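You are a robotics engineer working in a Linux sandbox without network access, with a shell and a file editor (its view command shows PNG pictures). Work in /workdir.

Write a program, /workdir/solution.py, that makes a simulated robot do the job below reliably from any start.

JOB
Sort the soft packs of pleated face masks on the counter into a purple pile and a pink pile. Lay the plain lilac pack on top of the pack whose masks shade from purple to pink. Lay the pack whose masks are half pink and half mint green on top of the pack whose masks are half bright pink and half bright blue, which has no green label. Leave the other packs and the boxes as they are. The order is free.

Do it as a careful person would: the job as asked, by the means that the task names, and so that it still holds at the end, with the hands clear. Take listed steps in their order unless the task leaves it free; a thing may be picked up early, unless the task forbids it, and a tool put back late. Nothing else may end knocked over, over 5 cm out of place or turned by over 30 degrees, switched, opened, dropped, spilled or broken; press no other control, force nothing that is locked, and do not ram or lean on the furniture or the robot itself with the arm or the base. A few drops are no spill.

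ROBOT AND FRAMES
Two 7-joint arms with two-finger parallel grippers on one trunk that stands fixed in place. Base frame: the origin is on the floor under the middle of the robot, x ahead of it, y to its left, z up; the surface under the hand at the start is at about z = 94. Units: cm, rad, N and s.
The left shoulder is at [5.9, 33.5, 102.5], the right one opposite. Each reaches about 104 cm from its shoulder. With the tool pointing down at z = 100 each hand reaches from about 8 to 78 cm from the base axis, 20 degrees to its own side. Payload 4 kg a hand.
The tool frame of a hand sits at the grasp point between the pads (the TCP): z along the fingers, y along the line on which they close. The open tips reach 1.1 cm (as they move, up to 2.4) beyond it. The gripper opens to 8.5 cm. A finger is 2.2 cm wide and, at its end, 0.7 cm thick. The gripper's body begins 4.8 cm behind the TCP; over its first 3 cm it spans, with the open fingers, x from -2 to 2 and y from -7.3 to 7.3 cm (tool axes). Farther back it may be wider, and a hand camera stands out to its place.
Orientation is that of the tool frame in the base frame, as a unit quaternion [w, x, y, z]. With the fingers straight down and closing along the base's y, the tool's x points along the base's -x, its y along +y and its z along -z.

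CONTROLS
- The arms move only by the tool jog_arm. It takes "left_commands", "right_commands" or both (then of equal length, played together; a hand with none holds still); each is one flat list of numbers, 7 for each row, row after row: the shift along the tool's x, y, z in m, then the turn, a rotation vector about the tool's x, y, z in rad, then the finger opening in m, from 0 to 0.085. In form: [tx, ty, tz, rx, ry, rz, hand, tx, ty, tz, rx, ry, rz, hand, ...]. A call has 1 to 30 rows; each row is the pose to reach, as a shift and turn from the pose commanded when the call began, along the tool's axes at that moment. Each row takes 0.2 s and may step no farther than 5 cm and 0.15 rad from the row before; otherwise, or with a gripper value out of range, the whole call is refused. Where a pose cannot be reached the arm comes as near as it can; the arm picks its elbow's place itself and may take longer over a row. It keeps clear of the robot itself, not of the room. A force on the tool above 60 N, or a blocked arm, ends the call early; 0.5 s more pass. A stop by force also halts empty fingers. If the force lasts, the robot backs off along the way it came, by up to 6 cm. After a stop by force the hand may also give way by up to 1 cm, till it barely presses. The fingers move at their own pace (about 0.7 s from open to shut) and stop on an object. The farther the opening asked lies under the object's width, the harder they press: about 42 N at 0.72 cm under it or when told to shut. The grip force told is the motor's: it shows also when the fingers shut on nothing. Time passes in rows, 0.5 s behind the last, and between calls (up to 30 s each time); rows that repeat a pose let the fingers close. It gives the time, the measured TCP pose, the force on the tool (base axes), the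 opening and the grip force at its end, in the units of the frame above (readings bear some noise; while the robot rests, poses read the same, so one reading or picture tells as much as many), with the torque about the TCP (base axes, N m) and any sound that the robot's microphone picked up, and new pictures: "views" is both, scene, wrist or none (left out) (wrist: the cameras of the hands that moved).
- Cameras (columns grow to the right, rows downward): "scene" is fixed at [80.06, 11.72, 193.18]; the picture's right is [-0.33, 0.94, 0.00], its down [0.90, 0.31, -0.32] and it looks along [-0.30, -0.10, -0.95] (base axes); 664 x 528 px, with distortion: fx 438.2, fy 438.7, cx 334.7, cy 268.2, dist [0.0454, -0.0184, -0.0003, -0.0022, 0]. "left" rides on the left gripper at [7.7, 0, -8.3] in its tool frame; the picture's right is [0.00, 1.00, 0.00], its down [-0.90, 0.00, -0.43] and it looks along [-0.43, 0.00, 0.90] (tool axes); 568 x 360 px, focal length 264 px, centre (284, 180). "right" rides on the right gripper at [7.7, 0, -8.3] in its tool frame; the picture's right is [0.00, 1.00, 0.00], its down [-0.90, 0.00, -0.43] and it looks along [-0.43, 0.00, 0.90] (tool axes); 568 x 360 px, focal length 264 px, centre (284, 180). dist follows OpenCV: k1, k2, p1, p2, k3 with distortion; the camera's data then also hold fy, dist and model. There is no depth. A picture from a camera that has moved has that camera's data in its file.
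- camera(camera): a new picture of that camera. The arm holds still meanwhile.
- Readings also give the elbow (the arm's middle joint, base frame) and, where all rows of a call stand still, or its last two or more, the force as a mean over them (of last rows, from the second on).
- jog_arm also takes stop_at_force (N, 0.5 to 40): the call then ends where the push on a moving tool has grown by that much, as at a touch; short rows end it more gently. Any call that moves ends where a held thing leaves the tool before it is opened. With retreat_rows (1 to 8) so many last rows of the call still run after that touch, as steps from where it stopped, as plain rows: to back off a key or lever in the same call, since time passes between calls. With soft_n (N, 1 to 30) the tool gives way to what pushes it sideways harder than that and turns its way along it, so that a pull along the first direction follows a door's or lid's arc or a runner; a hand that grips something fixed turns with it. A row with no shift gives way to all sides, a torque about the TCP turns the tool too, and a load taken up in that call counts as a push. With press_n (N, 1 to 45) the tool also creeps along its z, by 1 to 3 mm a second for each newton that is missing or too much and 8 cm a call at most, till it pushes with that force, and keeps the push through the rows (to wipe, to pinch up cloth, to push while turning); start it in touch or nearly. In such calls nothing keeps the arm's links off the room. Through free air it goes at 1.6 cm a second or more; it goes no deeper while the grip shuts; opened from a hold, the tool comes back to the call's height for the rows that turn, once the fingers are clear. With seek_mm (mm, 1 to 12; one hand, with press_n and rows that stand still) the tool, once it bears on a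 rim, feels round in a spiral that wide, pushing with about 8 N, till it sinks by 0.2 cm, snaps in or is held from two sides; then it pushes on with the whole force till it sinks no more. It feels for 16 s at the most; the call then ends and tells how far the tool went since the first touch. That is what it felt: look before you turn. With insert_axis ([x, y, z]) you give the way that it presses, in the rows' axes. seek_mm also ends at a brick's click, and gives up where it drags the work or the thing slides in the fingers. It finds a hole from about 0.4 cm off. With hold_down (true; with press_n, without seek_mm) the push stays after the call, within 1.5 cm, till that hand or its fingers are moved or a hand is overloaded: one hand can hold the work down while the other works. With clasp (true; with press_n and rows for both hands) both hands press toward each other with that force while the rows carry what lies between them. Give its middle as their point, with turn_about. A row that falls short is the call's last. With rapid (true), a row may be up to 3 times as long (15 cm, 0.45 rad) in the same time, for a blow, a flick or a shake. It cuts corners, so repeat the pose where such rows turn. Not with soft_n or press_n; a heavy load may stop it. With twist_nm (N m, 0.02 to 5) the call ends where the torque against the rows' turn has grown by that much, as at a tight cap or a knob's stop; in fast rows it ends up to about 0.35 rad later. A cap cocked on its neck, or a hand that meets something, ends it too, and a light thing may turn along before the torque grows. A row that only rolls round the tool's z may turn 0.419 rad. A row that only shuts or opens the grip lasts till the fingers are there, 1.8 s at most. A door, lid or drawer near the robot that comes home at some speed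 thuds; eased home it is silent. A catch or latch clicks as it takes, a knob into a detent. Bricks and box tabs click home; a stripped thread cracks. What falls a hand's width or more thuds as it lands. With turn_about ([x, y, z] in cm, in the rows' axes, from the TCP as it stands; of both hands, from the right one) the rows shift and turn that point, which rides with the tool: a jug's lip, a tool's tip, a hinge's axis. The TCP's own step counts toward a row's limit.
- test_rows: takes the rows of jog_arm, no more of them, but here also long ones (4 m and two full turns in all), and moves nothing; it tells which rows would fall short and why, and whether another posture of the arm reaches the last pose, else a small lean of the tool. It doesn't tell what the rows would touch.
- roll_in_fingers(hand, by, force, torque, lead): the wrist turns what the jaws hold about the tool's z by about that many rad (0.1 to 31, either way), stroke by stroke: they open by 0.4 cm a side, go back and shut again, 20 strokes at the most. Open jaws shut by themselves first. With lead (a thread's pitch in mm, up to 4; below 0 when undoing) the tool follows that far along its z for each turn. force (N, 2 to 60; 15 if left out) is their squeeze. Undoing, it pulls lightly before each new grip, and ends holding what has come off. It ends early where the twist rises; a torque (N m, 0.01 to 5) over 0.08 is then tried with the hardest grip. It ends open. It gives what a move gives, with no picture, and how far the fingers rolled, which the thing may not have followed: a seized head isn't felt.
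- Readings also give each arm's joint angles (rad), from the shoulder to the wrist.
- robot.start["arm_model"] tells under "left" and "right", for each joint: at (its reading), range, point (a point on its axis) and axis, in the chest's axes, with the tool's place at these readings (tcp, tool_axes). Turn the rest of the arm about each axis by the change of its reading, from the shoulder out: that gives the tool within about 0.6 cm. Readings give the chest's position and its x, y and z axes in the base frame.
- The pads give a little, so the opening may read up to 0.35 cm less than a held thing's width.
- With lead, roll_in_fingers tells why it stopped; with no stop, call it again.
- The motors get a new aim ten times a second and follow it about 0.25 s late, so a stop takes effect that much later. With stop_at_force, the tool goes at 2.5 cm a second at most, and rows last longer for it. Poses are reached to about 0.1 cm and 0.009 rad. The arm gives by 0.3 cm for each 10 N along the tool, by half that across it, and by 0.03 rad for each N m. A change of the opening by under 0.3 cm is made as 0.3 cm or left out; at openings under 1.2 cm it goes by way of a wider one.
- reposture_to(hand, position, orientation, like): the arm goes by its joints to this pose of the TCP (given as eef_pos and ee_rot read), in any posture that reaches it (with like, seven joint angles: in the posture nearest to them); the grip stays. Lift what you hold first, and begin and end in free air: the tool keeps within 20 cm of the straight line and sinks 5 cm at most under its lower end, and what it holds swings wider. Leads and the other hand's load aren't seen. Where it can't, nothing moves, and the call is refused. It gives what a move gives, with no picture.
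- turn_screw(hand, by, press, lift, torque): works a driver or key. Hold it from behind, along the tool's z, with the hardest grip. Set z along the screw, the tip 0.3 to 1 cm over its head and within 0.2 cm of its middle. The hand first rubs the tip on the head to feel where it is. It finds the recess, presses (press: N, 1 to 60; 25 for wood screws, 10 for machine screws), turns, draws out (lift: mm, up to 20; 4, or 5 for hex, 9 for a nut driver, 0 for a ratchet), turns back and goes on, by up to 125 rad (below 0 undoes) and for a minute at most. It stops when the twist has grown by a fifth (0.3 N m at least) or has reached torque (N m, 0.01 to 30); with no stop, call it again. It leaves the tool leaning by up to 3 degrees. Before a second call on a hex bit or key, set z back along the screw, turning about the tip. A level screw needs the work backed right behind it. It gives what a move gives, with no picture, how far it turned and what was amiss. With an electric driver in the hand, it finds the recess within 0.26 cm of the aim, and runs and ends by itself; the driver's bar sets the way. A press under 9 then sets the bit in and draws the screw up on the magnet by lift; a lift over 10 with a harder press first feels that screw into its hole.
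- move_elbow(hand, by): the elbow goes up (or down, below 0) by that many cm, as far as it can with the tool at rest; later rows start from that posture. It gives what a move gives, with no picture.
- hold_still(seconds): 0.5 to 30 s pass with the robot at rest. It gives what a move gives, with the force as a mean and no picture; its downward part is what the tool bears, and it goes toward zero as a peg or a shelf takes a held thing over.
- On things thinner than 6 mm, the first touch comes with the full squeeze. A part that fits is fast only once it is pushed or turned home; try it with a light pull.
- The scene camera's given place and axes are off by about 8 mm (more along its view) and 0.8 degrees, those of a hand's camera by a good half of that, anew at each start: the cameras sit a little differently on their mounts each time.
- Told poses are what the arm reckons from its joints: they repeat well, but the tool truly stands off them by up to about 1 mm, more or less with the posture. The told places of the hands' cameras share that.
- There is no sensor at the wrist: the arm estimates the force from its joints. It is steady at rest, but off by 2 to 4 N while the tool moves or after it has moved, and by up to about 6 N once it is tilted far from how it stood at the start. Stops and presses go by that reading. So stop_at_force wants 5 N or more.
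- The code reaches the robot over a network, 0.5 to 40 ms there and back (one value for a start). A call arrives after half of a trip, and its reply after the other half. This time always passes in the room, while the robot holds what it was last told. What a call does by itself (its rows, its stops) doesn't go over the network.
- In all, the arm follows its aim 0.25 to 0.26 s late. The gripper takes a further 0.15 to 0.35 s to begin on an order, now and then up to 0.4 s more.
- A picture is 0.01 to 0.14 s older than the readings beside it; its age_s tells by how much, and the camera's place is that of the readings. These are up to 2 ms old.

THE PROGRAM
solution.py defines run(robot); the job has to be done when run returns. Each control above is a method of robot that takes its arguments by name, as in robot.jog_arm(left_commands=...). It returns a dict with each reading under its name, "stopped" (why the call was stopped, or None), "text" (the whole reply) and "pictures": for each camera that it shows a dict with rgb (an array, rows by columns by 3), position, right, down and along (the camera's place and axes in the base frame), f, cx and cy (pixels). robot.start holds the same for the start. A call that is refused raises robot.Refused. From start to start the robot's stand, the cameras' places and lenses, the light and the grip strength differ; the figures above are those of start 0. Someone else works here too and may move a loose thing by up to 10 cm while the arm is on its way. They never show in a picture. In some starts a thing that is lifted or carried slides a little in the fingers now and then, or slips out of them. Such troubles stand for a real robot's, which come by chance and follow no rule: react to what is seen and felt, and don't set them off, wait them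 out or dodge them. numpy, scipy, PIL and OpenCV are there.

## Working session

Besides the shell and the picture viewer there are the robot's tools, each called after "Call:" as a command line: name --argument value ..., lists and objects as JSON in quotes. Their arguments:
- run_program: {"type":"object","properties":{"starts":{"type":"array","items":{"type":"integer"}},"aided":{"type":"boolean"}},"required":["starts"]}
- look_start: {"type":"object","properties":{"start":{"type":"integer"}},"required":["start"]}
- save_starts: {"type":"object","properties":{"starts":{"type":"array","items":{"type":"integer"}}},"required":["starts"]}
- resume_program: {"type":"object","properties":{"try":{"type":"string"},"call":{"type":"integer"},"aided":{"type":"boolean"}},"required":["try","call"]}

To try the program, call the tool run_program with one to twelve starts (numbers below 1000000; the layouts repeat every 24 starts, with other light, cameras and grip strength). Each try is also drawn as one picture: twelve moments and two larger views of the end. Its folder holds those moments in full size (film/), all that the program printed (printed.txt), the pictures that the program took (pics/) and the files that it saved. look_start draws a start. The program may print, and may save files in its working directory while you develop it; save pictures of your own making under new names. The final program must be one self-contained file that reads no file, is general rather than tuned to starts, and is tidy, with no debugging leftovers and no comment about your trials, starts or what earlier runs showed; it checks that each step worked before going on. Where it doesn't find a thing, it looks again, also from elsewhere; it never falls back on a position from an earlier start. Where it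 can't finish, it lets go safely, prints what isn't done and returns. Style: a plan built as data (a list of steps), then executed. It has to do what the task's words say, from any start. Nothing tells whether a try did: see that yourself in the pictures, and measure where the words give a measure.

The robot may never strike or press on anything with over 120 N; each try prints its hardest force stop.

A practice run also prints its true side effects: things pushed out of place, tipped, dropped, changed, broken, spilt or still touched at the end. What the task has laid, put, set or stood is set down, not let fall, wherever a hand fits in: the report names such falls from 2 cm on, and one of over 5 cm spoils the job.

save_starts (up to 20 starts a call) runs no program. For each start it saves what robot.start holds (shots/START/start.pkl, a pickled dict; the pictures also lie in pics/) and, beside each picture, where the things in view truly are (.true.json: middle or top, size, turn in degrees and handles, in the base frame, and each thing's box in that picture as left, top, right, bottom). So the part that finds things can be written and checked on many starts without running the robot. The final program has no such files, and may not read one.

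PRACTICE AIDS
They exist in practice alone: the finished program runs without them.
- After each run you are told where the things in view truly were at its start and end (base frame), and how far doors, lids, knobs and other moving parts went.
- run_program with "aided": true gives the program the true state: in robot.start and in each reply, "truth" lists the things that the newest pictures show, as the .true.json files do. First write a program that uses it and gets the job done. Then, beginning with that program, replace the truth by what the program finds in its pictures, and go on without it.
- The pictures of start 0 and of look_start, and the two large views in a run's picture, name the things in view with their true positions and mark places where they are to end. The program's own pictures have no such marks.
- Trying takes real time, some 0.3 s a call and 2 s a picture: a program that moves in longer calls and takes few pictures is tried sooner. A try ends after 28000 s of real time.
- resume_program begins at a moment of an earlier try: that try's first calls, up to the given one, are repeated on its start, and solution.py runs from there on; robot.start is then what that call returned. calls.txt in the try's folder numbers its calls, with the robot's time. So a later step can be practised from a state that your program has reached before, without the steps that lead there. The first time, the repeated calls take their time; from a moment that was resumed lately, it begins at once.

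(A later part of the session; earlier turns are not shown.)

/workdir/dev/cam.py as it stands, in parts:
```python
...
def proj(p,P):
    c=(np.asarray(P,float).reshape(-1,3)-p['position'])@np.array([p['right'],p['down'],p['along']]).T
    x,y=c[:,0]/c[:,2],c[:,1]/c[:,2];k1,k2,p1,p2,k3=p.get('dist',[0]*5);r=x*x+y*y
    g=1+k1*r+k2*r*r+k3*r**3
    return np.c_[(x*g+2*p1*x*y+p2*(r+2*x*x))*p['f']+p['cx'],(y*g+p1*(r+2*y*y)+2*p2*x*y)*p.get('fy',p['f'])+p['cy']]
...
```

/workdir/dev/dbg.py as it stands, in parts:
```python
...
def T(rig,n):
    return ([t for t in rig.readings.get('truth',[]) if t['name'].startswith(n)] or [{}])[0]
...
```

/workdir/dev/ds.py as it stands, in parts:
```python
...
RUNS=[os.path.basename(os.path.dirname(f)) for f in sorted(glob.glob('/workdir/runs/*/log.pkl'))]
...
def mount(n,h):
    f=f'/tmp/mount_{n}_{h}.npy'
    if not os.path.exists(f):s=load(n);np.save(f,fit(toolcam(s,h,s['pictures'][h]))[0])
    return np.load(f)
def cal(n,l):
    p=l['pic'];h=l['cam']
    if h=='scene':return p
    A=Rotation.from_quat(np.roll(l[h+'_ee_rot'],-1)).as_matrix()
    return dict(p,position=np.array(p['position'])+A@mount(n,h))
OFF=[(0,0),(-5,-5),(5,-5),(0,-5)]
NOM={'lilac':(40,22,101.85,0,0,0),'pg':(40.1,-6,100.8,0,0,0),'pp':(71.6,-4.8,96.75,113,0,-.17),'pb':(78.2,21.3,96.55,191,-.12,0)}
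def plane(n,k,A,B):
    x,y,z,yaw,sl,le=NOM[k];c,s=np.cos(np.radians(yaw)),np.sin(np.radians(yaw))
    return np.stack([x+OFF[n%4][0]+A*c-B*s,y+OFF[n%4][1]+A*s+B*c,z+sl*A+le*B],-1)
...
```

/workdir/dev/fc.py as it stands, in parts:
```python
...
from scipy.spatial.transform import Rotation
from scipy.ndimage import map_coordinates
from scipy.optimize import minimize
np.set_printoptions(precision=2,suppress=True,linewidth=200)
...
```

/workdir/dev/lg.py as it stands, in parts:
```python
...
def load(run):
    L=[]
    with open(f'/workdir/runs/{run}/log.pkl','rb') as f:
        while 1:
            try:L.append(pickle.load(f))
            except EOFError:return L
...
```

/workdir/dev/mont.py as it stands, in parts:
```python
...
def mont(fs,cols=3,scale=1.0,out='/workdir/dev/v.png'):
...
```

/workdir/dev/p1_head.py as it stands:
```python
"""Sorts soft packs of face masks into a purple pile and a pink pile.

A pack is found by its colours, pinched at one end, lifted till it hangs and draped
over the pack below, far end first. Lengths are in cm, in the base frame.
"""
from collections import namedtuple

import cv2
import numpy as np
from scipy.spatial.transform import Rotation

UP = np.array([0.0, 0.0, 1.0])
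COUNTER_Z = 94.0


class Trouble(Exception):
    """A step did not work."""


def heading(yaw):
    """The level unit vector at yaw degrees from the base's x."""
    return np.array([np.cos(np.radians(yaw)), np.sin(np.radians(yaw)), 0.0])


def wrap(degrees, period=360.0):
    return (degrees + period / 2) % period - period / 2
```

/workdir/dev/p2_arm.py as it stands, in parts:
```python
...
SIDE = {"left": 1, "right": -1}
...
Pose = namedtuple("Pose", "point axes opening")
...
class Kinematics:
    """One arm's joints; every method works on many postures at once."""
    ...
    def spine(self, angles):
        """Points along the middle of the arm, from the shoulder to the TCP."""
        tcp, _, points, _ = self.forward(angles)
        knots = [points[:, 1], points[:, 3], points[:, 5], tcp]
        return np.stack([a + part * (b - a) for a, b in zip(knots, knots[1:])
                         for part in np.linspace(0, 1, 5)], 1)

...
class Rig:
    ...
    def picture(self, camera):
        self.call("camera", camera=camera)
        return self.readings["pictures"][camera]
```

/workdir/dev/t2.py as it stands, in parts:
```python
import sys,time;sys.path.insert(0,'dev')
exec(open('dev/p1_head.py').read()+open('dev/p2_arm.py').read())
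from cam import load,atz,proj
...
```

View /workdir/dev/v.png

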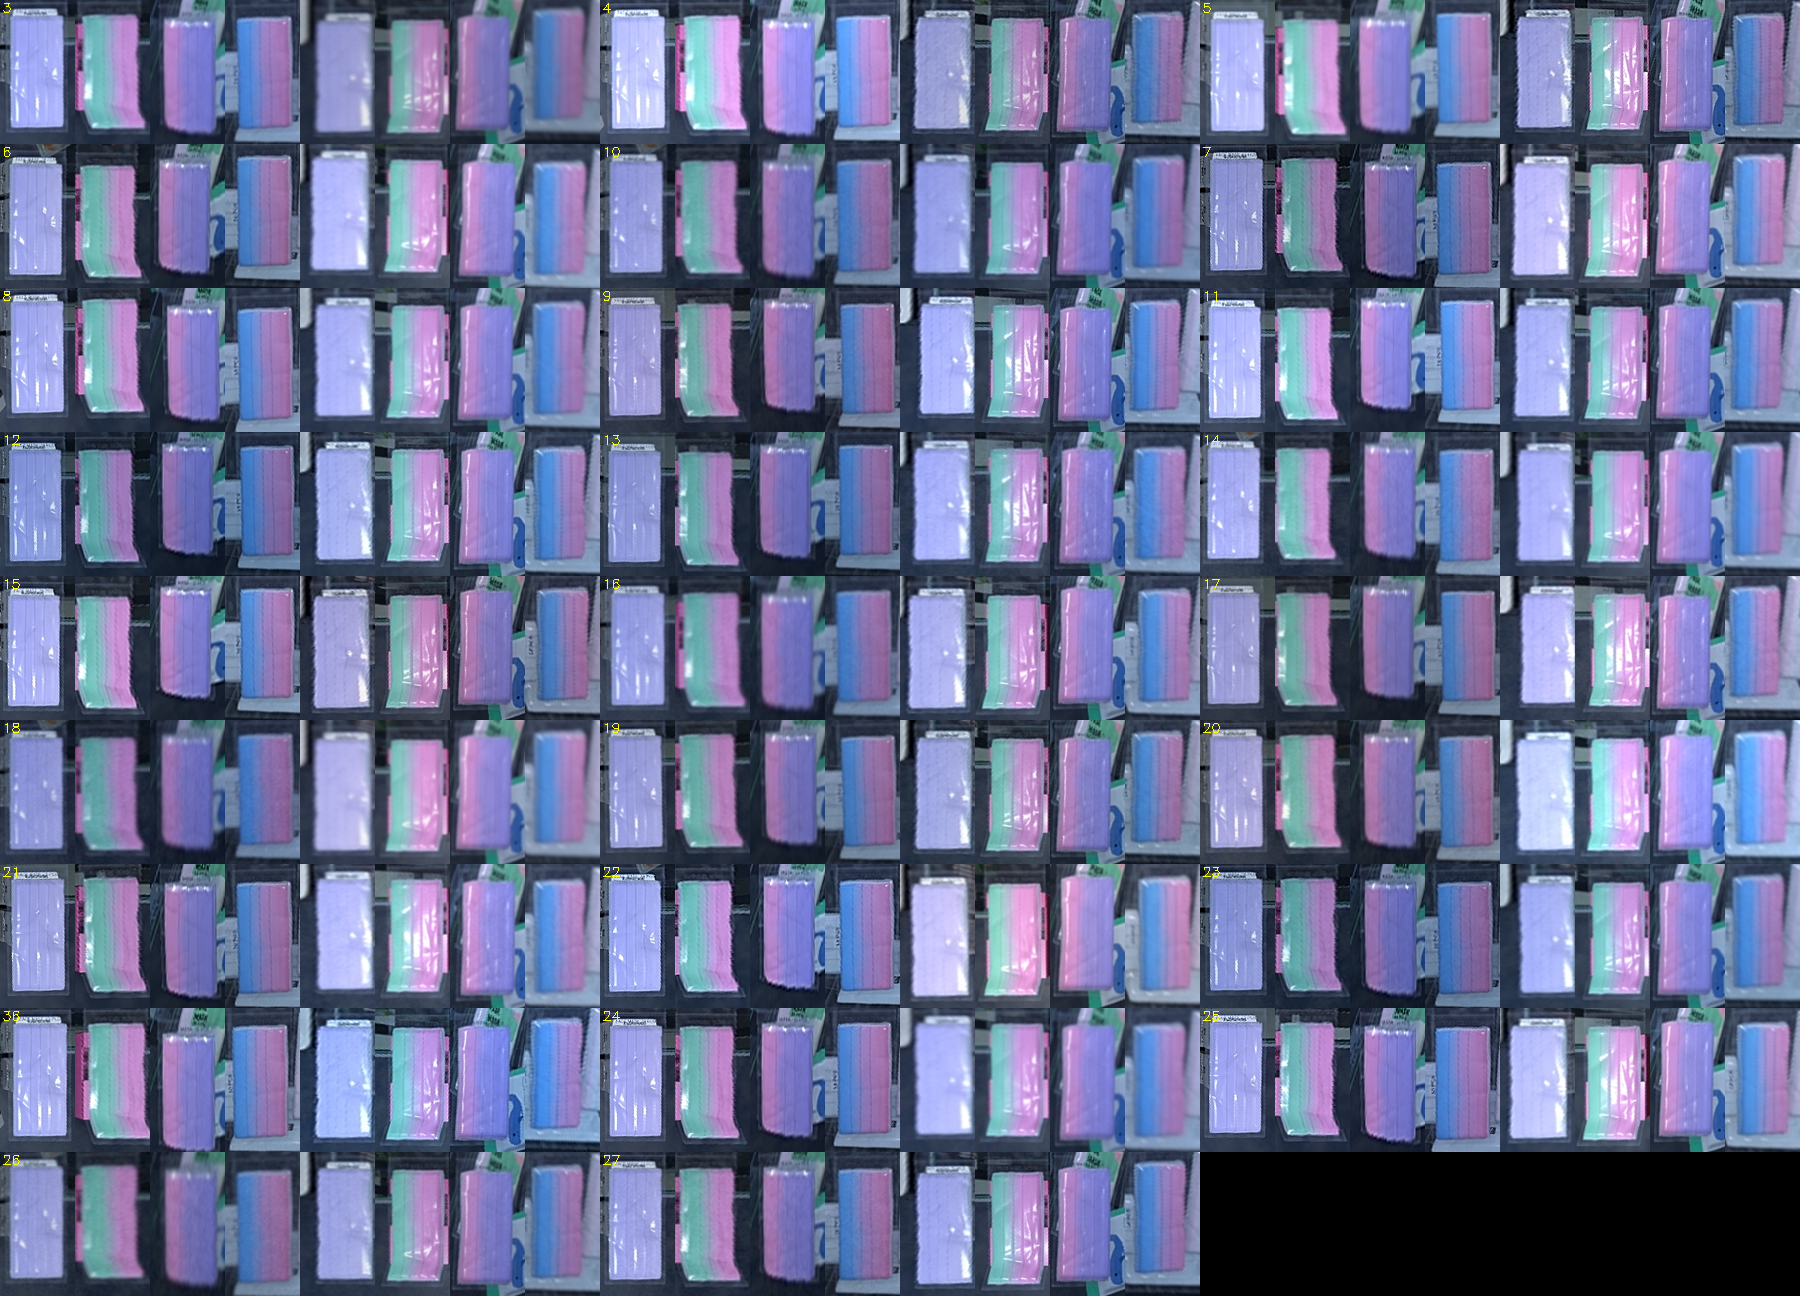

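```bash
cd /workdir/dev && cat > cs.py <<'E'
from ds import *
S={'lilac':('lilac',-3,3),'mint':('pg',2,4),'pgpink':('pg',-4,-2),'pppink':('pp',3,4),'purple':('pp',-4,-1),'blue':('pb',2.5,4),'pbpink':('pb',-4,-2),'counter':('pg',11,16)}
def feat(c):
    g=np.log(c+1.);return np.stack([(g[...,0]+g[...,2])/2-g[...,1],g[...,2]-g[...,0],g.mean(-1)],-1)
def smp(p,P):
    uv=proj(p,P);ok=(uv>0).all(1)&(uv<p['rgb'].shape[1::-1]).all(1);uv=uv[ok].astype(int)
    return np.median(p['rgb'][uv[:,1],uv[:,0]],0) if ok.mean()>.3 else np.full(3,np.nan)
D={};seen=set()
for r in RUNS:
    n=int(r.split('start')[1]);L=lload(r)
    if n in seen or L[0]['step']!='survey':continue
    seen.add(n);P=[l for l in L if l['pic']];R=[l for l in P if l['step']=='reach']
    for tag,l,ks in [('scene',P[0],S),('left',P[1],S),('right',P[2],S),('hoverL',R[1],['lilac']),('nearL',R[4],['lilac'])]+([('hoverR',R[8],['mint','pgpink']),('nearR',R[11],['mint','pgpink'])] if len(R)>11 else []):
        p=cal(n,l);f=feat(cv2.blur(p['rgb'],(5,5))[::3,::3].reshape(-1,3).astype(float));ref=np.median(f,0)
        D.setdefault((tag,'ref'),[]).append(np.r_[ref,ref])
        for k in ks:
            A,B=np.meshgrid(np.linspace(-9,4,20),np.linspace(*S[k][1:],5));v=feat(smp(p,plane(n,S[k][0],A,B)));D.setdefault((tag,k),[]).append(np.r_[v,v-ref])
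for k,v in D.items():v=np.array(v);print(*k,np.nanmean(v,0),'sd',np.nanstd(v,0),'lo',np.nanmin(v,0)[3:],'hi',np.nanmax(v,0)[3:])
E
sed -i 's/^from lg import.*/&\nnp.set_printoptions(precision=2)/' ds.py; python3 cs.py; python3 - <<'E'
import sys;sys.path.insert(0,'/workdir/dev')
from ds import *
ims=[]
for r in('019_start10','025_start36','025_start21','025_start22'):
    R=[l for l in lload(r) if l['pic'] and l['step']=='reach'];ims+=[np.ascontiguousarray(R[i]['pic']['rgb'][...,::-1]) for i in(1,4,8,11)]
mont(ims,4,.85)
E
```

```text
scene ref [0.02 0.33 4.26 0.02 0.33 4.26] sd [0.01 0.05 0.16 0.01 0.05 0.16] lo [-0.01  0.2   3.95] hi [0.05 0.47 4.56]
scene lilac [ 0.11  0.3   5.27  0.1  -0.03  1.01] sd [0.02 0.04 0.06 0.02 0.04 0.15] lo [ 0.06 -0.13  0.69] hi [0.13 0.03 1.23]
scene mint [-0.16  0.37  5.12 -0.18  0.04  0.85] sd [0.04 0.05 0.08 0.04 0.05 0.15] lo [-0.25 -0.06  0.55] hi [-0.09  0.12  1.1 ]
scene pgpink [ 0.32  0.06  5.17  0.3  -0.27  0.91] sd [0.04 0.04 0.08 0.04 0.03 0.15] lo [ 0.15 -0.37  0.62] hi [ 0.34 -0.21  1.15]
scene pppink [ 0.32  0.14  4.98  0.31 -0.19  0.72] sd [0.08 0.11 0.26 0.08 0.11 0.35] lo [ 0.01 -0.35 -0.51] hi [0.35 0.11 1.06]
scene purple [0.25 0.5  4.93 0.23 0.16 0.66] sd [0.02 0.05 0.07 0.02 0.05 0.14] lo [ 0.19 -0.    0.43] hi [0.26 0.23 0.93]
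scene blue [-0.02  0.9   4.85 -0.04  0.57  0.58] sd [0.05 0.14 0.09 0.05 0.13 0.14] lo [-0.08  0.24  0.32] hi [0.11 0.71 0.87]
scene pbpink [ 0.31  0.12  4.97  0.3  -0.21  0.7 ] sd [0.03 0.05 0.07 0.03 0.05 0.14] lo [ 0.23 -0.32  0.44] hi [ 0.34 -0.09  1.  ]
scene counter [ 0.03  0.29  4.45  0.02 -0.05  0.18] sd [0.01 0.04 0.15 0.01 0.03 0.22] lo [-0.   -0.09 -0.3 ] hi [0.03 0.02 0.47]
left ref [0.02 0.37 3.88 0.02 0.37 3.88] sd [0.01 0.05 0.1  0.01 0.05 0.1 ] lo [-0.01  0.26  3.72] hi [0.05 0.5  4.13]
left lilac [0.14 0.38 5.21 0.12 0.   1.33] sd [0.02 0.05 0.07 0.01 0.03 0.04] lo [ 0.06 -0.08  1.25] hi [0.13 0.04 1.39]
left mint [-0.21  0.46  5.04 -0.23  0.09  1.16] sd [0.03 0.05 0.09 0.03 0.03 0.03] lo [-0.27  0.01  1.11] hi [-0.14  0.13  1.24]
left pgpink [ 0.35  0.07  5.13  0.33 -0.31  1.25] sd [0.02 0.04 0.1  0.02 0.02 0.08] lo [ 0.28 -0.35  0.91] hi [ 0.35 -0.25  1.32]
left pppink [ 0.36  0.11  5.06  0.34 -0.27  1.18] sd [0.01 0.04 0.09 0.01 0.02 0.03] lo [ 0.32 -0.31  1.09] hi [ 0.34 -0.23  1.22]
left purple [0.26 0.53 4.91 0.24 0.16 1.03] sd [0.01 0.04 0.08 0.01 0.02 0.03] lo [0.22 0.12 0.95] hi [0.25 0.19 1.08]
left blue [-0.05  1.03  4.8  -0.08  0.66  0.92] sd [0.01 0.06 0.09 0.01 0.03 0.04] lo [-0.09  0.56  0.83] hi [-0.04  0.7   0.98]
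left pbpink [ 0.34  0.13  4.96  0.32 -0.25  1.08] sd [0.01 0.04 0.08 0.01 0.02 0.04] lo [ 0.3  -0.31  0.99] hi [ 0.34 -0.22  1.14]
left counter [ 0.26  0.35  3.8   0.23 -0.02 -0.08] sd [0.08 0.16 0.11 0.08 0.15 0.05] lo [ 0.09 -0.35 -0.16] hi [0.39 0.12 0.06]
right ref [0.02 0.39 3.98 0.02 0.39 3.98] sd [0.01 0.06 0.08 0.01 0.06 0.08] lo [-0.01  0.23  3.78] hi [0.04 0.55 4.13]
right lilac [ 0.13  0.35  5.28  0.11 -0.05  1.3 ] sd [0.02 0.05 0.07 0.01 0.03 0.05] lo [ 0.05 -0.16  1.23] hi [ 0.13 -0.01  1.42]
right mint [-0.22  0.44  5.14 -0.24  0.05  1.16] sd [0.01 0.05 0.07 0.01 0.02 0.04] lo [-0.25  0.01  1.09] hi [-0.23  0.08  1.26]
right pgpink [ 0.32  0.06  5.26  0.3  -0.33  1.29] sd [0.02 0.05 0.07 0.02 0.01 0.04] lo [ 0.23 -0.35  1.22] hi [ 0.32 -0.29  1.36]
right pppink [ 0.34  0.1   5.16  0.32 -0.3   1.18] sd [0.01 0.05 0.07 0.01 0.02 0.04] lo [ 0.3  -0.32  1.13] hi [ 0.33 -0.26  1.27]
right purple [0.24 0.51 5.02 0.22 0.11 1.04] sd [0.01 0.05 0.07 0.   0.01 0.04] lo [0.21 0.09 0.98] hi [0.23 0.15 1.13]
right blue [-0.05  0.99  4.89 -0.07  0.59  0.92] sd [0.02 0.06 0.07 0.02 0.05 0.05] lo [-0.1   0.46  0.83] hi [-0.03  0.7   1.03]
right pbpink [ 0.31  0.12  5.    0.29 -0.27  1.03] sd [0.03 0.06 0.08 0.02 0.03 0.05] lo [ 0.21 -0.32  0.95] hi [ 0.31 -0.2   1.14]
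right counter [0.04 0.47 4.04 0.02 0.08 0.07] sd [0.02 0.06 0.09 0.01 0.02 0.05] lo [-0.01  0.03 -0.06] hi [0.04 0.11 0.19]
hoverL ref [0.03 0.45 4.04 0.03 0.45 4.04] sd [0.01 0.05 0.13 0.01 0.05 0.13] lo [0.01 0.33 3.79] hi [0.06 0.56 4.37]
hoverL lilac [ 0.15  0.39  5.19  0.11 -0.06  1.14] sd [0.01 0.05 0.08 0.01 0.02 0.09] lo [ 0.08 -0.12  0.98] hi [ 0.12 -0.04  1.31]
nearL ref [0.04 0.51 3.8  0.04 0.51 3.8 ] sd [0.01 0.06 0.11 0.01 0.06 0.11] lo [0.01 0.39 3.61] hi [0.07 0.65 4.14]
nearL lilac [ 0.15  0.39  5.18  0.11 -0.13  1.38] sd [0.02 0.05 0.07 0.02 0.03 0.04] lo [ 0.04 -0.23  1.26] hi [ 0.12 -0.09  1.46]
hoverR ref [0.03 0.5  3.73 0.03 0.5  3.73] sd [0.01 0.06 0.09 0.01 0.06 0.09] lo [-0.    0.35  3.53] hi [0.05 0.68 3.9 ]
hoverR mint [-0.23  0.47  5.1  -0.26 -0.03  1.37] sd [0.01 0.05 0.06 0.01 0.02 0.05] lo [-0.28 -0.06  1.2 ] hi [-0.24  0.06  1.46]
hoverR pgpink [ 0.36  0.06  5.21  0.33 -0.44  1.48] sd [0.01 0.05 0.06 0.   0.03 0.05] lo [ 0.32 -0.47  1.33] hi [ 0.35 -0.33  1.58]
nearR ref [0.04 0.48 3.75 0.04 0.48 3.75] sd [0.01 0.06 0.09 0.01 0.06 0.09] lo [0.01 0.34 3.6 ] hi [0.06 0.66 3.93]
nearR mint [-0.23  0.46  5.08 -0.26 -0.02  1.33] sd [0.01 0.05 0.05 0.01 0.02 0.06] lo [-0.29 -0.06  1.15] hi [-0.24  0.05  1.43]
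nearR pgpink [ 0.35  0.06  5.19  0.31 -0.42  1.44] sd [0.01 0.05 0.05 0.01 0.02 0.06] lo [ 0.29 -0.46  1.28] hi [ 0.33 -0.33  1.52]
```

View /workdir/dev/v.png

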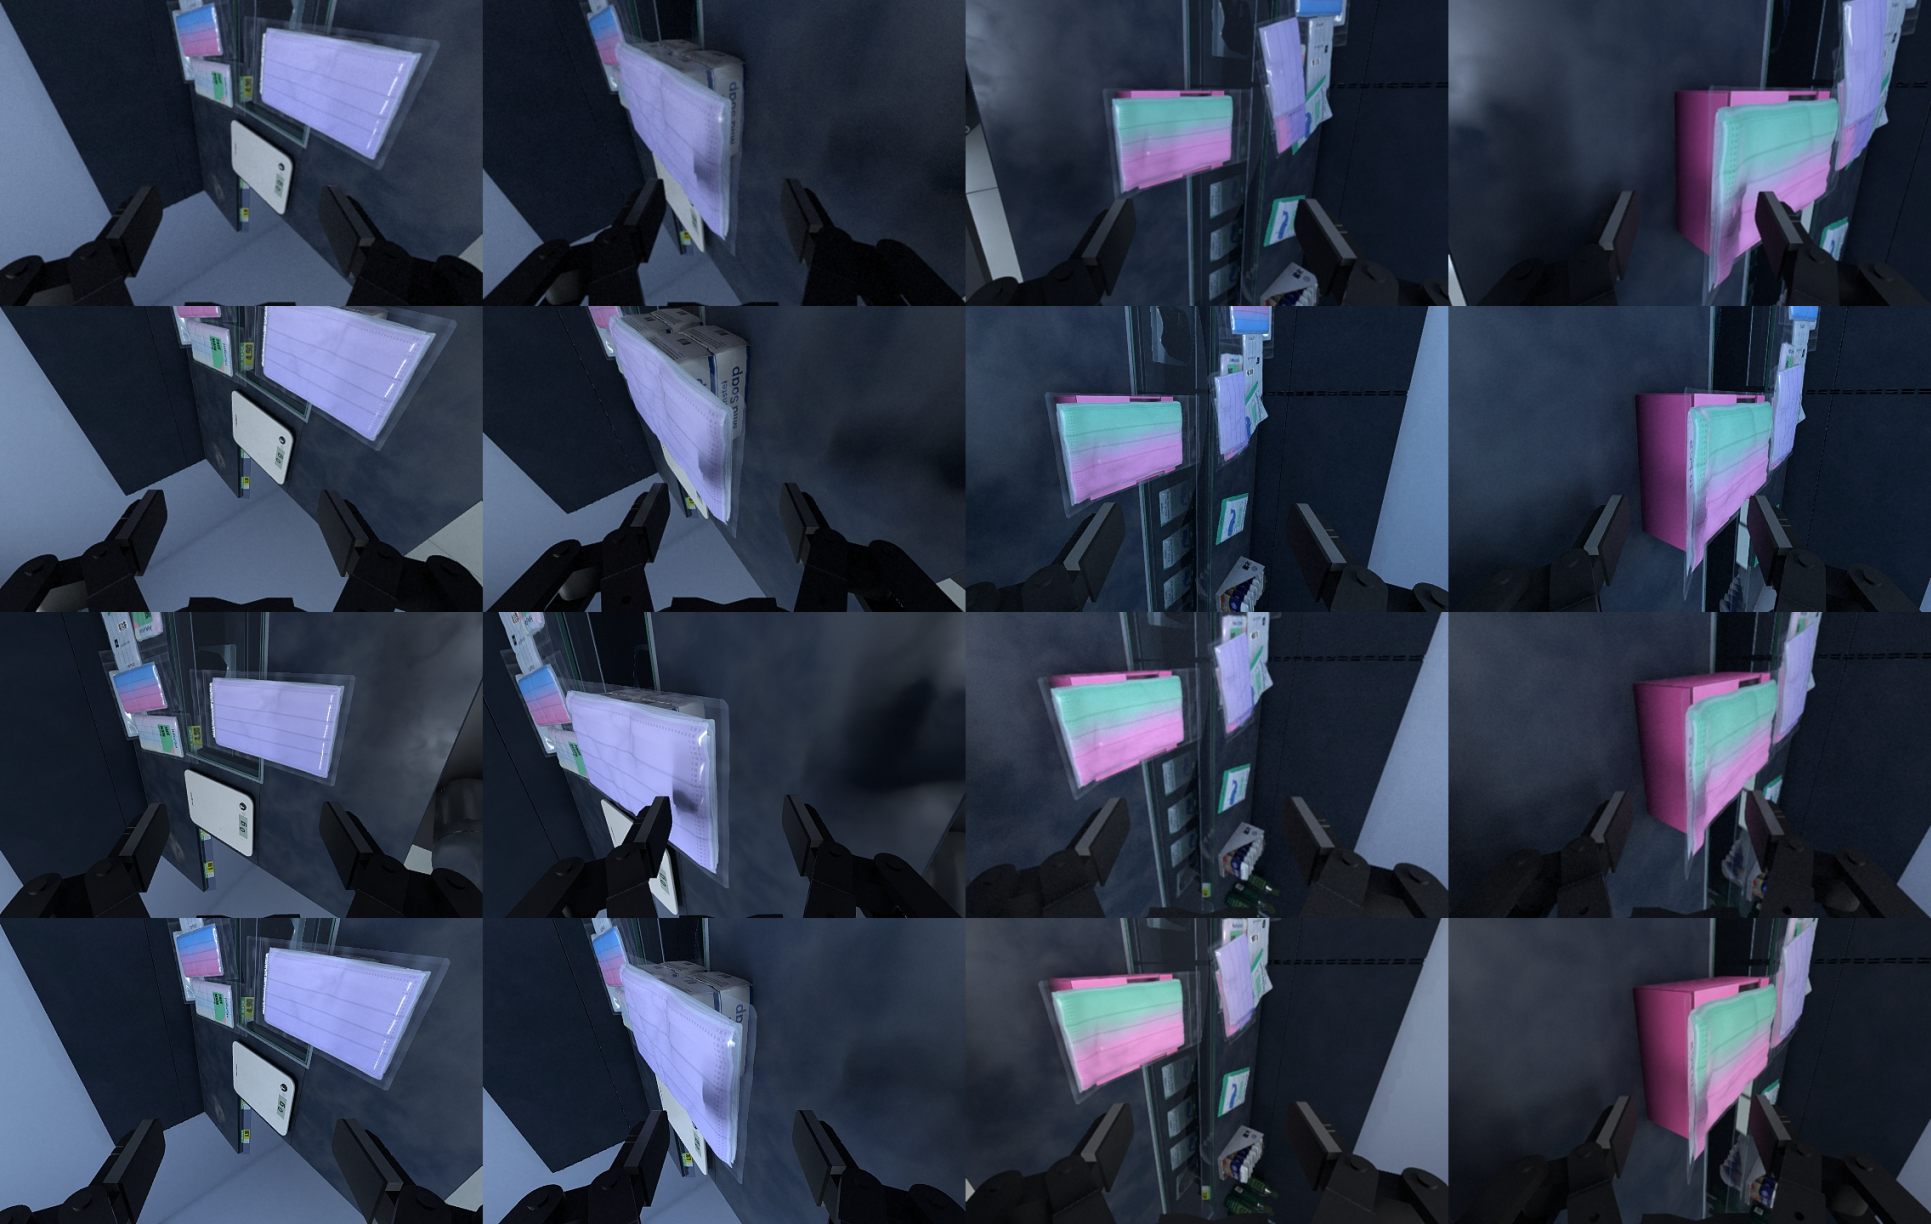

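```bash
cd /workdir/dev && cat > p3_vision.py <<'E'


# ---------------------------------------------------------------------------- cameras

# How much more purple than green, and how much more blue than red (log ratios), with leeways.
Colour = namedtuple("Colour", "purple blue purple_leeway blue_leeway")


class Camera:
    def __init__(self, picture, shift=0.0):
        self.position = np.array(picture["position"]) + shift
        self.axes = np.array([picture["right"], picture["down"], picture["along"]])
        self.focal = picture["f"], picture.get("fy", picture["f"])
        self.centre = picture["cx"], picture["cy"]
        self.distortion = picture.get("dist")

    def project(self, points):
        """The column, the row and the depth of each point."""
        x, y, depth = np.moveaxis((points - self.position) @ self.axes.T, -1, 0)
        depth = np.maximum(depth, 0.01)
        x, y = np.clip(x / depth, -1.3, 1.3), np.clip(y / depth, -0.9, 0.9)
        if self.distortion is not None:
            k1, k2, p1, p2, k3 = self.distortion
            square = x * x + y * y
            gain = 1 + square * (k1 + square * (k2 + square * k3)) + 2 * (p1 * y + p2 * x)
            x, y = gain * x + p2 * square, gain * y + p1 * square
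        return self.centre[0] + self.focal[0] * x, self.centre[1] + self.focal[1] * y, depth

    def sample(self, image, points):
        """The image's value where each point shows; 0 outside the picture."""
        column, row, _ = self.project(points)
        return map_coordinates(image, [row, column], order=1)


def mount_error(picture, tool):
    """How far a hand's camera sits off its told place (tool axes), by its view of the fingers.

    The wide open fingers each show a light rim, with dark faces beside and behind it.
    """
    inner, outer, back = 4.42, 4.92, -2.65
    marks = []
    for side in (-1, 1):
        marks += [((1.1, side * inner, z), (0, side, 0)) for z in np.linspace(-2.5, 0.7, 12)]
        marks += [((1.1, side * outer, z), (0, -side, 0)) for z in np.linspace(-2.5, -0.4, 8)]
        marks += [((1.1, side * y, back), (0, 0, 1)) for y in np.linspace(4.48, 4.86, 10)]
    edges, inward = np.array(marks).transpose(1, 0, 2)
    camera = Camera(picture)
    light = np.log(cv2.GaussianBlur(picture["rgb"].mean(2), (0, 0), 0.8) + 10)
    error = np.zeros(3)
    for span, count, gap, full in ((1.8, 33, 0.1, 0.25), (0.15, 15, 0.05, 1.0)):
        errors = error + grid(*[np.linspace(-span, span, count)] * 3)
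        rim, beside = (camera.sample(light, tool.point + (points - errors[:, None]) @ tool.axes.T)
                       for points in (edges + gap * inward, edges - gap * inward))
        error = errors[np.tanh((rim - beside) / full).mean(1).argmax()]
    return error


class View(Camera):
    """A picture as evidence for colours: 1 where one shows, -1 where not, 0 where it is hidden."""

    def __init__(self, picture, shift, blockers):
        super().__init__(picture, shift)
        rgb = picture["rgb"].astype(np.float32)
        red, green, blue = np.moveaxis(np.log(cv2.GaussianBlur(rgb, (0, 0), 1.0) + 1), 2, 0)
        purple = (red + blue) / 2 - green
        self.purple, self.blue = purple - np.median(purple), blue - red
        light = rgb.mean(2)
        self.lit = np.clip((light / np.percentile(light, 98) - 0.3) / 0.3, 0, 1)
        self.free = np.ones(light.shape, np.uint8)
        for point, radius in blockers:
            column, row, depth = self.project(point)
            if depth > 2 * radius:
                size = round(self.focal[0] * radius / depth)
                cv2.circle(self.free, (round(column), round(row)), size, 0, -1)

    def evidence(self, colour):
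        miss = (((self.purple - colour.purple) / colour.purple_leeway) ** 2
                + ((self.blue - colour.blue) / colour.blue_leeway) ** 2)
        return (2 * self.lit / (1 + miss ** 3) - 1) * self.free


# ---------------------------------------------------------------------------- packs

PACK_HALF = 12.5                # from a pack's middle to its foot, and to the end of its clear flap
PACK_THICK = 1.1
MASKS = (-11.2, 6.8)            # where the masks begin and end, from the middle toward the flap
MASKS_HALF_WIDTH = 4.9
OVERHANG = 8.5                  # the length at the foot that may bend over an edge

Kind = namedtuple("Kind", "name bands")
Band = namedtuple("Band", "colour right left")
PINK = Colour(0.31, 0.09, 0.12, 0.22)
LILAC = Kind("lilac", [Band(Colour(0.11, 0.36, 0.065, 0.22), -5, 5)])
PURPLE_PINK = Kind("purple and pink", [Band(Colour(0.24, 0.52, 0.075, 0.22), -5, 0),
                                       Band(PINK, 2.8, 5)])
PINK_MINT = Kind("pink and green", [Band(PINK, -5, -1.3),
                                    Band(Colour(-0.24, 0.45, 0.13, 0.25), 1.5, 5)])
PINK_BLUE = Kind("pink and blue", [Band(PINK, -5, -1),
                                   Band(Colour(-0.06, 1.0, 0.14, 0.35), 1.8, 5)])


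class Pack(namedtuple("Pack", "x y z yaw slope lean bend")):
    """A lying pack: the middle of its top, its way from foot to flap, its rise along that way
    and to the left, and by how many rad its foot hangs down."""

    def at(self, along, across=0.0):
        """A point of the top; with arrays for the fields or the arguments, many points."""
        free = np.maximum(0, OVERHANG - PACK_HALF - along)
        half = self.bend * free / OVERHANG / 2
        chord = free * np.sinc(half / np.pi)
        along = along + free - chord * np.cos(half)
        cos, sin = np.cos(np.radians(self.yaw)), np.sin(np.radians(self.yaw))
        height = self.slope * along + self.lean * across - chord * np.sin(half)
        return np.stack([self.x + cos * along - sin * across,
                         self.y + sin * along + cos * across, self.z + height], -1)


class Matcher:
    """Rates how well packs of one kind, many at once, agree with some views."""

    def __init__(self, kind, views):
        self.kind = kind
        self.maps = [[(view, view.evidence(band.colour)) for view in views] for band in kind.bands]

    def probes(self, spacing, gaps, up_to=PACK_HALF):
        """For each band: places on either side of the masks' outline, and 1 within, -1 without."""
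        side = MASKS_HALF_WIDTH
        outline = [(along, way * side, 0, -way) for way in (-1, 1)
                   for along in np.arange(MASKS[0] + 0.8, MASKS[1] - 0.5, spacing)]
        outline += [(end, across, -np.sign(end), 0) for end in MASKS
                    for across in np.linspace(0.8 - side, side - 0.8, round(14 / spacing))]
        probes = np.array([(along + sign * gap * forward, across + sign * gap * left, sign, across)
                           for (along, across, forward, left), gap in zip(outline, cycle(gaps))
                           for sign in (1, -1) if along < up_to])
        return [probes[(probes[:, 3] >= band.right) & (probes[:, 3] <= band.left), :3].T
                for band in self.kind.bands]

    def rate(self, packs, probes):
        """1 for a perfect match and 0 for none; the worst band counts twice."""
        many = Pack(*packs.T[..., None])
        bands = []
        for maps, (along, across, sign) in zip(self.maps, probes):
            points = many.at(along, across)
            bands.append(np.mean([view.sample(image, points) @ sign for view, image in maps], 0)
                         / len(sign))
        oddness = many.slope ** 2 + many.lean ** 2 + (many.bend / 4) ** 2
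        return (2 * np.mean(bands, 0) + np.min(bands, 0)) / 3 - 0.2 * oddness[:, 0]

    def improve(self, seeds, spread, probes):
        """The best pack that differential evolution breeds from the seeds, and its rating."""
        random, size = np.random.default_rng(0), 70
        packs = random.normal(np.resize(seeds, (size, 7)), spread)
        ratings = self.rate(packs, probes)
        for _ in range(60):
            good = packs[random.choice(np.argsort(-ratings)[:size // 6], size)]
            steps = good - packs + random.permutation(packs) - random.permutation(packs)
            trials = packs + random.uniform(0.4, 0.9, (size, 1)) * steps
            trial_ratings = self.rate(trials, probes)
            better = trial_ratings > ratings
            packs[better], ratings[better] = trials[better], trial_ratings[better]
        return Pack(*packs[ratings.argmax()]), ratings.max()


def find_pack(kind, views, near=None):
    """Searches near an expected pack, or the whole counter; gives the pack and its rating."""
    matcher = Matcher(kind, views)
    if near is None:
        seeds = grid(np.arange(18, 95, 3), np.arange(-60, 61, 3), COUNTER_Z + np.array([2, 5, 8]),
                     np.arange(-180, 180, 20), 0, 0, 0)
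        rough = matcher.probes(5.0, [1.8])
        seeds = seeds[np.argsort(-matcher.rate(seeds, rough))[:14]]
    else:
        seeds = np.array(near)
    fine = matcher.probes(0.6, [0.15, 0.8, 0.4, 1.5])
    return matcher.improve(seeds, (1, 1, 1, 6, 0.08, 0.08, 0.3), fine)


def fit_foot(kind, views, pack):
    """Fits the foot of a pack alone, more closely than the whole pack can be fitted."""
    matcher = Matcher(kind, views)
    probes = matcher.probes(0.2, [0.06, 0.3, 0.15, 0.7], MASKS[0] + 6)
    return matcher.improve(np.array(pack), (0.4, 0.4, 0.5, 2, 0.04, 0.04, 0.15), probes)
E
python3 - <<'E'
s=open('p1_head.py').read()
s=s.replace("from collections import namedtuple\n","from collections import namedtuple\nfrom itertools import cycle\n").replace("from scipy.spatial","from scipy.ndimage import map_coordinates\nfrom scipy.spatial")
s=s.rstrip('\n')+'''


def grid(*values):
    """Every combination of the values, one in each row."""
    return np.stack(np.meshgrid(*values), -1).reshape(-1, len(values))
'''
open('p1_head.py','w').write(s)
E
head -c 100 p2_arm.py | cat -A | head -3; tail -c 50 p2_arm.py | cat -A
cat > vt.py <<'E'
from ds import *
import time
for f in('p1_head','p2_arm','p3_vision'):exec(open(f'/workdir/dev/{f}.py').read())
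class R0:
    def __init__(s,n):s.start=load(n)
@functools.cache
def kin(n):
    s=load(n);return {h:Kinematics(s['arm_model'][h],np.array(s['chest position']),np.array(s['chest axes'])) for h in SIDE}
def tool(l,h):return Pose(np.array(l[h+'_eef_pos']),Rotation.from_quat(np.roll(l[h+'_ee_rot'],-1)).as_matrix(),l[h+'_opening'])
def view(n,l):
    B=[];sh=0
    for h in SIDE:
        t=tool(l,h);r=2.4-1.3*(t.opening/8.5)**2
        B+=[(t.point+t.axes@(0,s*(t.opening/2+y),r-z),rad) for s in(-1,1) for y,z,rad in((.4,.5,1),(.5,1.7,1.2),(.8,3,1.5),(1.5,5,2.2))]
        if h==l['cam']:sh=t.axes@mount(n,h)
        else:B+=[(p,6.5) for p in kin(n)[h].spine(np.array([l[h+'_joint angles']]))[0][:-1]]
    return View(l['pic'],sh,B)
KN={'lilac':LILAC,'pg':PINK_MINT,'pp':PURPLE_PINK,'pb':PINK_BLUE}
def groups(L):
    G=[]
    for i,l in enumerate(L):
        if l['cam']=='scene' and i+2<len(L) and L[i+2]['cam']=='right':G.append(L[i:i+3])
    return G
def turned(p):
    m=p.at(sum(MASKS));return Pack(*m,p.yaw+180,-p.slope,-p.lean,0)
def nerr(n,k,p):
    x,y,z,yaw,*_=NOM[k];d=np.array(p[:3])-(x+OFF[n%4][0],y+OFF[n%4][1],z)
    return [d@heading(yaw),d@heading(yaw+90),d[2],wrap(p.yaw-yaw),*p[4:]]
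def stats(D):
    for k,v in D.items():v=np.array(v);print(k,len(v),v.mean(0),'sd',v.std(0),'maxdev',np.abs(v-v.mean(0)).max(0)[:4],'min',v[:,-1].min().round(2))
if __name__=='__main__':
    D={};seen=set();t0=time.time()
    for r in RUNS[::-1]:
        n=int(r.split('start')[1]);L=lload(r)
        if n in seen or L[0]['step']!='survey':continue
        seen.add(n);G=groups(L);V=[view(n,l) for l in G[0]];F={}
        for k,kind in KN.items():
            p,s=find_pack(kind,V[1:])
            if k=='lilac' and abs(wrap(p.yaw))>90:p,s=find_pack(kind,V[1:],turned(p))
            F[k]=p;D.setdefault('survey '+k,[]).append(nerr(n,k,p)+[s])
        Rr=[g for g in G if g[0]['step']=='reach']
        for k,c,gs in(('lilac',1,Rr[:2]),('pg',2,Rr[2:4])):
            if len(gs)<2 or 'yaw' not in T(gs[1][c],KN[k].name):print('skip',r,k);continue
            H=[view(n,l) for l in gs[0]];N=view(n,gs[1][c]);foot=plane(n,k,np.array(-12.5),0)
            p,s=find_pack(KN[k],H[1:],F[k]);D.setdefault('hover '+k,[]).append([*(p.at(-12.5)-foot),wrap(p.yaw),*p[4:],s])
            p,s=fit_foot(KN[k],[H[c],N],p);D.setdefault('foot '+k,[]).append([*(p.at(-12.5)-foot),wrap(p.yaw),*p[4:],s])
    stats(D);print((time.time()-t0)/len(seen))
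E
python3 vt.py
```

```text
# ---------------------------------------------------------------------------- arms$
$
SIDE = {"left":       return self.readings["pictures"][camera]$
$
$
survey lilac 26 [ 0.11  0.27 -0.05 -0.14  0.01 -0.07 -0.18  0.68] sd [0.22 0.26 0.28 0.44 0.01 0.02 0.06 0.05] maxdev [0.52 0.66 0.68 0.82] min 0.54
survey pg 26 [ 0.07 -0.24 -0.56  0.73  0.   -0.01 -0.33  0.69] sd [0.25 0.26 0.31 0.6  0.01 0.01 0.05 0.02] maxdev [0.73 0.63 0.72 1.29] min 0.63
survey pp 26 [-0.31  0.01 -0.25  0.2   0.08 -0.19 -0.35  0.76] sd [0.38 0.37 0.44 0.72 0.06 0.02 0.41 0.04] maxdev [0.86 0.93 0.91 2.81] min 0.62
survey pb 26 [-0.07  0.11 -0.43  0.24 -0.09  0.03 -0.1   0.73] sd [0.38 0.29 0.35 0.26 0.01 0.01 0.07 0.04] maxdev [0.76 0.85 0.74 0.55] min 0.62
hover lilac 26 [-0.16 -0.14  0.25 -0.14  0.01 -0.   -0.09  0.75] sd [0.21 0.23 0.41 0.57 0.03 0.02 0.11 0.04] maxdev [0.41 0.66 0.64 1.44] min 0.69
foot lilac 26 [-0.1  -0.02 -0.41  1.06 -0.12  0.02  0.19  0.66] sd [0.17 0.1  0.13 0.86 0.04 0.02 0.12 0.04] maxdev [0.34 0.3  0.31 2.42] min 0.49
hover pg 26 [ 0.09  0.08  0.41  0.14 -0.01 -0.04 -0.15  0.74] sd [0.17 0.18 0.49 0.53 0.03 0.01 0.19 0.04] maxdev [0.4  0.45 1.1  1.23] min 0.62
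foot pg 26 [ 0.04  0.18  0.38  0.17 -0.04 -0.03 -0.03  0.58] sd [0.11 0.14 0.38 1.21 0.07 0.03 0.31 0.02] maxdev [0.24 0.36 0.73 2.12] min 0.53
2.5383165157758274
```

```bash
cd /workdir/dev && cat > vt2.py <<'E'
from vt import *
def draw(v,l,kind,packs,c,half=9,size=320):
    u,w,d=v.project(c);k=size/2/(half*v.focal[0]/d);M=np.array([[k,0,size/2-k*u],[0,k,size/2-k*w]])
    e=np.zeros(v.free.shape+(3,));
    for i,b in enumerate(kind.bands):e[...,i]=v.evidence(b.colour)*100+100
    e[...,2]=e[...,0];out=[]
    for im in(l['pic']['rgb'][...,::-1],e.astype('uint8')):
        im=cv2.warpAffine(np.ascontiguousarray(im),M,(size,size))
        for p,col in zip(packs,((0,255,255),(0,0,255))):
            a=np.linspace(*MASKS,12);P=p.at(np.r_[a,a[::-1]],np.repeat([-MASKS_HALF_WIDTH,MASKS_HALF_WIDTH],12));uv=np.array(v.project(P)[:2]).T@M[:,:2].T+M[:,2]
            cv2.polylines(im,[(uv*8).astype('int32')],True,col,1,cv2.LINE_AA,3)
        out.append(im)
    return out
def cases():
    if os.path.exists('/tmp/cases.pkl'):return pickle.load(open('/tmp/cases.pkl','rb'))
    C=[];seen=set()
    for r in RUNS[::-1]:
        n=int(r.split('start')[1]);L=lload(r)
        if n in seen or L[0]['step']!='survey':continue
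        seen.add(n);Rr=[g for g in groups(L) if g[0]['step']=='reach']
        for k,c,gs in(('lilac',1,Rr[:2]),('pg',2,Rr[2:4])):
            if len(gs)==2:C.append((n,k,gs[0][c],gs[1][c]))
    pickle.dump(C,open('/tmp/cases.pkl','wb'));return C
if __name__=='__main__':
    ims=[];D={}
    for n,k,lh,ln in cases():
        x,y,z,*_=NOM[k];t=Pack(x+OFF[n%4][0],y+OFF[n%4][1],z,0,0,0,0);H,N=view(n,lh),view(n,ln)
        p,s=fit_foot(KN[k],[H,N],t._replace(x=t.x+.3));e=p.at(-12.5)-t.at(-12.5)
        D.setdefault(k,[]).append([*e,p.yaw,*p[4:],s]);D.setdefault(k+str(n%4),[]).append([*e,p.yaw,*p[4:],s])
        if n in(21,36):ims+=draw(H,lh,KN[k],[p,t],t.at(-9))+draw(N,ln,KN[k],[p,t],t.at(-9),11)
    stats(dict(sorted(D.items())));mont(ims,4,1.2)
E
python3 vt2.py
```

```text
lilac 26 [-0.1  -0.02 -0.42  0.98 -0.12  0.02  0.2   0.66] sd [0.17 0.11 0.14 0.84 0.05 0.01 0.12 0.04] maxdev [0.39 0.34 0.31 2.35] min 0.49
lilac0 7 [-0.06 -0.06 -0.5   0.26 -0.14  0.01  0.28  0.63] sd [0.17 0.15 0.12 0.78 0.04 0.01 0.07 0.06] maxdev [0.35 0.29 0.2  1.63] min 0.49
lilac1 6 [-0.15  0.   -0.3   1.22 -0.07  0.02  0.06  0.66] sd [0.2  0.07 0.14 1.02 0.04 0.02 0.1  0.02] maxdev [0.29 0.15 0.2  1.39] min 0.63
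lilac2 6 [-0.09  0.   -0.43  1.37 -0.14  0.02  0.23  0.67] sd [0.18 0.11 0.13 0.29 0.03 0.01 0.09 0.01] maxdev [0.33 0.18 0.27 0.56] min 0.65
lilac3 7 [-0.1  -0.   -0.42  1.17 -0.13  0.02  0.22  0.67] sd [0.13 0.06 0.1  0.58 0.03 0.01 0.1  0.01] maxdev [0.29 0.1  0.22 1.08] min 0.65
pg 26 [ 0.04  0.2   0.13  0.91 -0.02 -0.02  0.19  0.59] sd [0.11 0.13 0.41 1.09 0.06 0.02 0.34 0.02] maxdev [0.24 0.35 0.64 2.59] min 0.53
pg0 7 [ 0.04  0.16  0.3   1.17 -0.02 -0.01  0.04  0.59] sd [0.09 0.18 0.38 0.74 0.07 0.01 0.34 0.03] maxdev [0.21 0.39 0.64 1.02] min 0.53
pg1 6 [ 0.1   0.23 -0.24  1.58  0.01 -0.    0.47  0.61] sd [0.09 0.14 0.1  0.62 0.05 0.01 0.08 0.01] maxdev [0.15 0.27 0.15 0.87] min 0.59
pg2 6 [ 0.1   0.16  0.15  0.93 -0.03 -0.01  0.16  0.59] sd [0.12 0.05 0.44 0.86 0.06 0.02 0.36 0.02] maxdev [0.19 0.1  0.53 1.24] min 0.56
pg3 7 [-0.05  0.24  0.26  0.05 -0.03 -0.03  0.13  0.6 ] sd [0.09 0.1  0.37 1.32 0.04 0.01 0.33 0.01] maxdev [0.15 0.22 0.61 1.74] min 0.58
```

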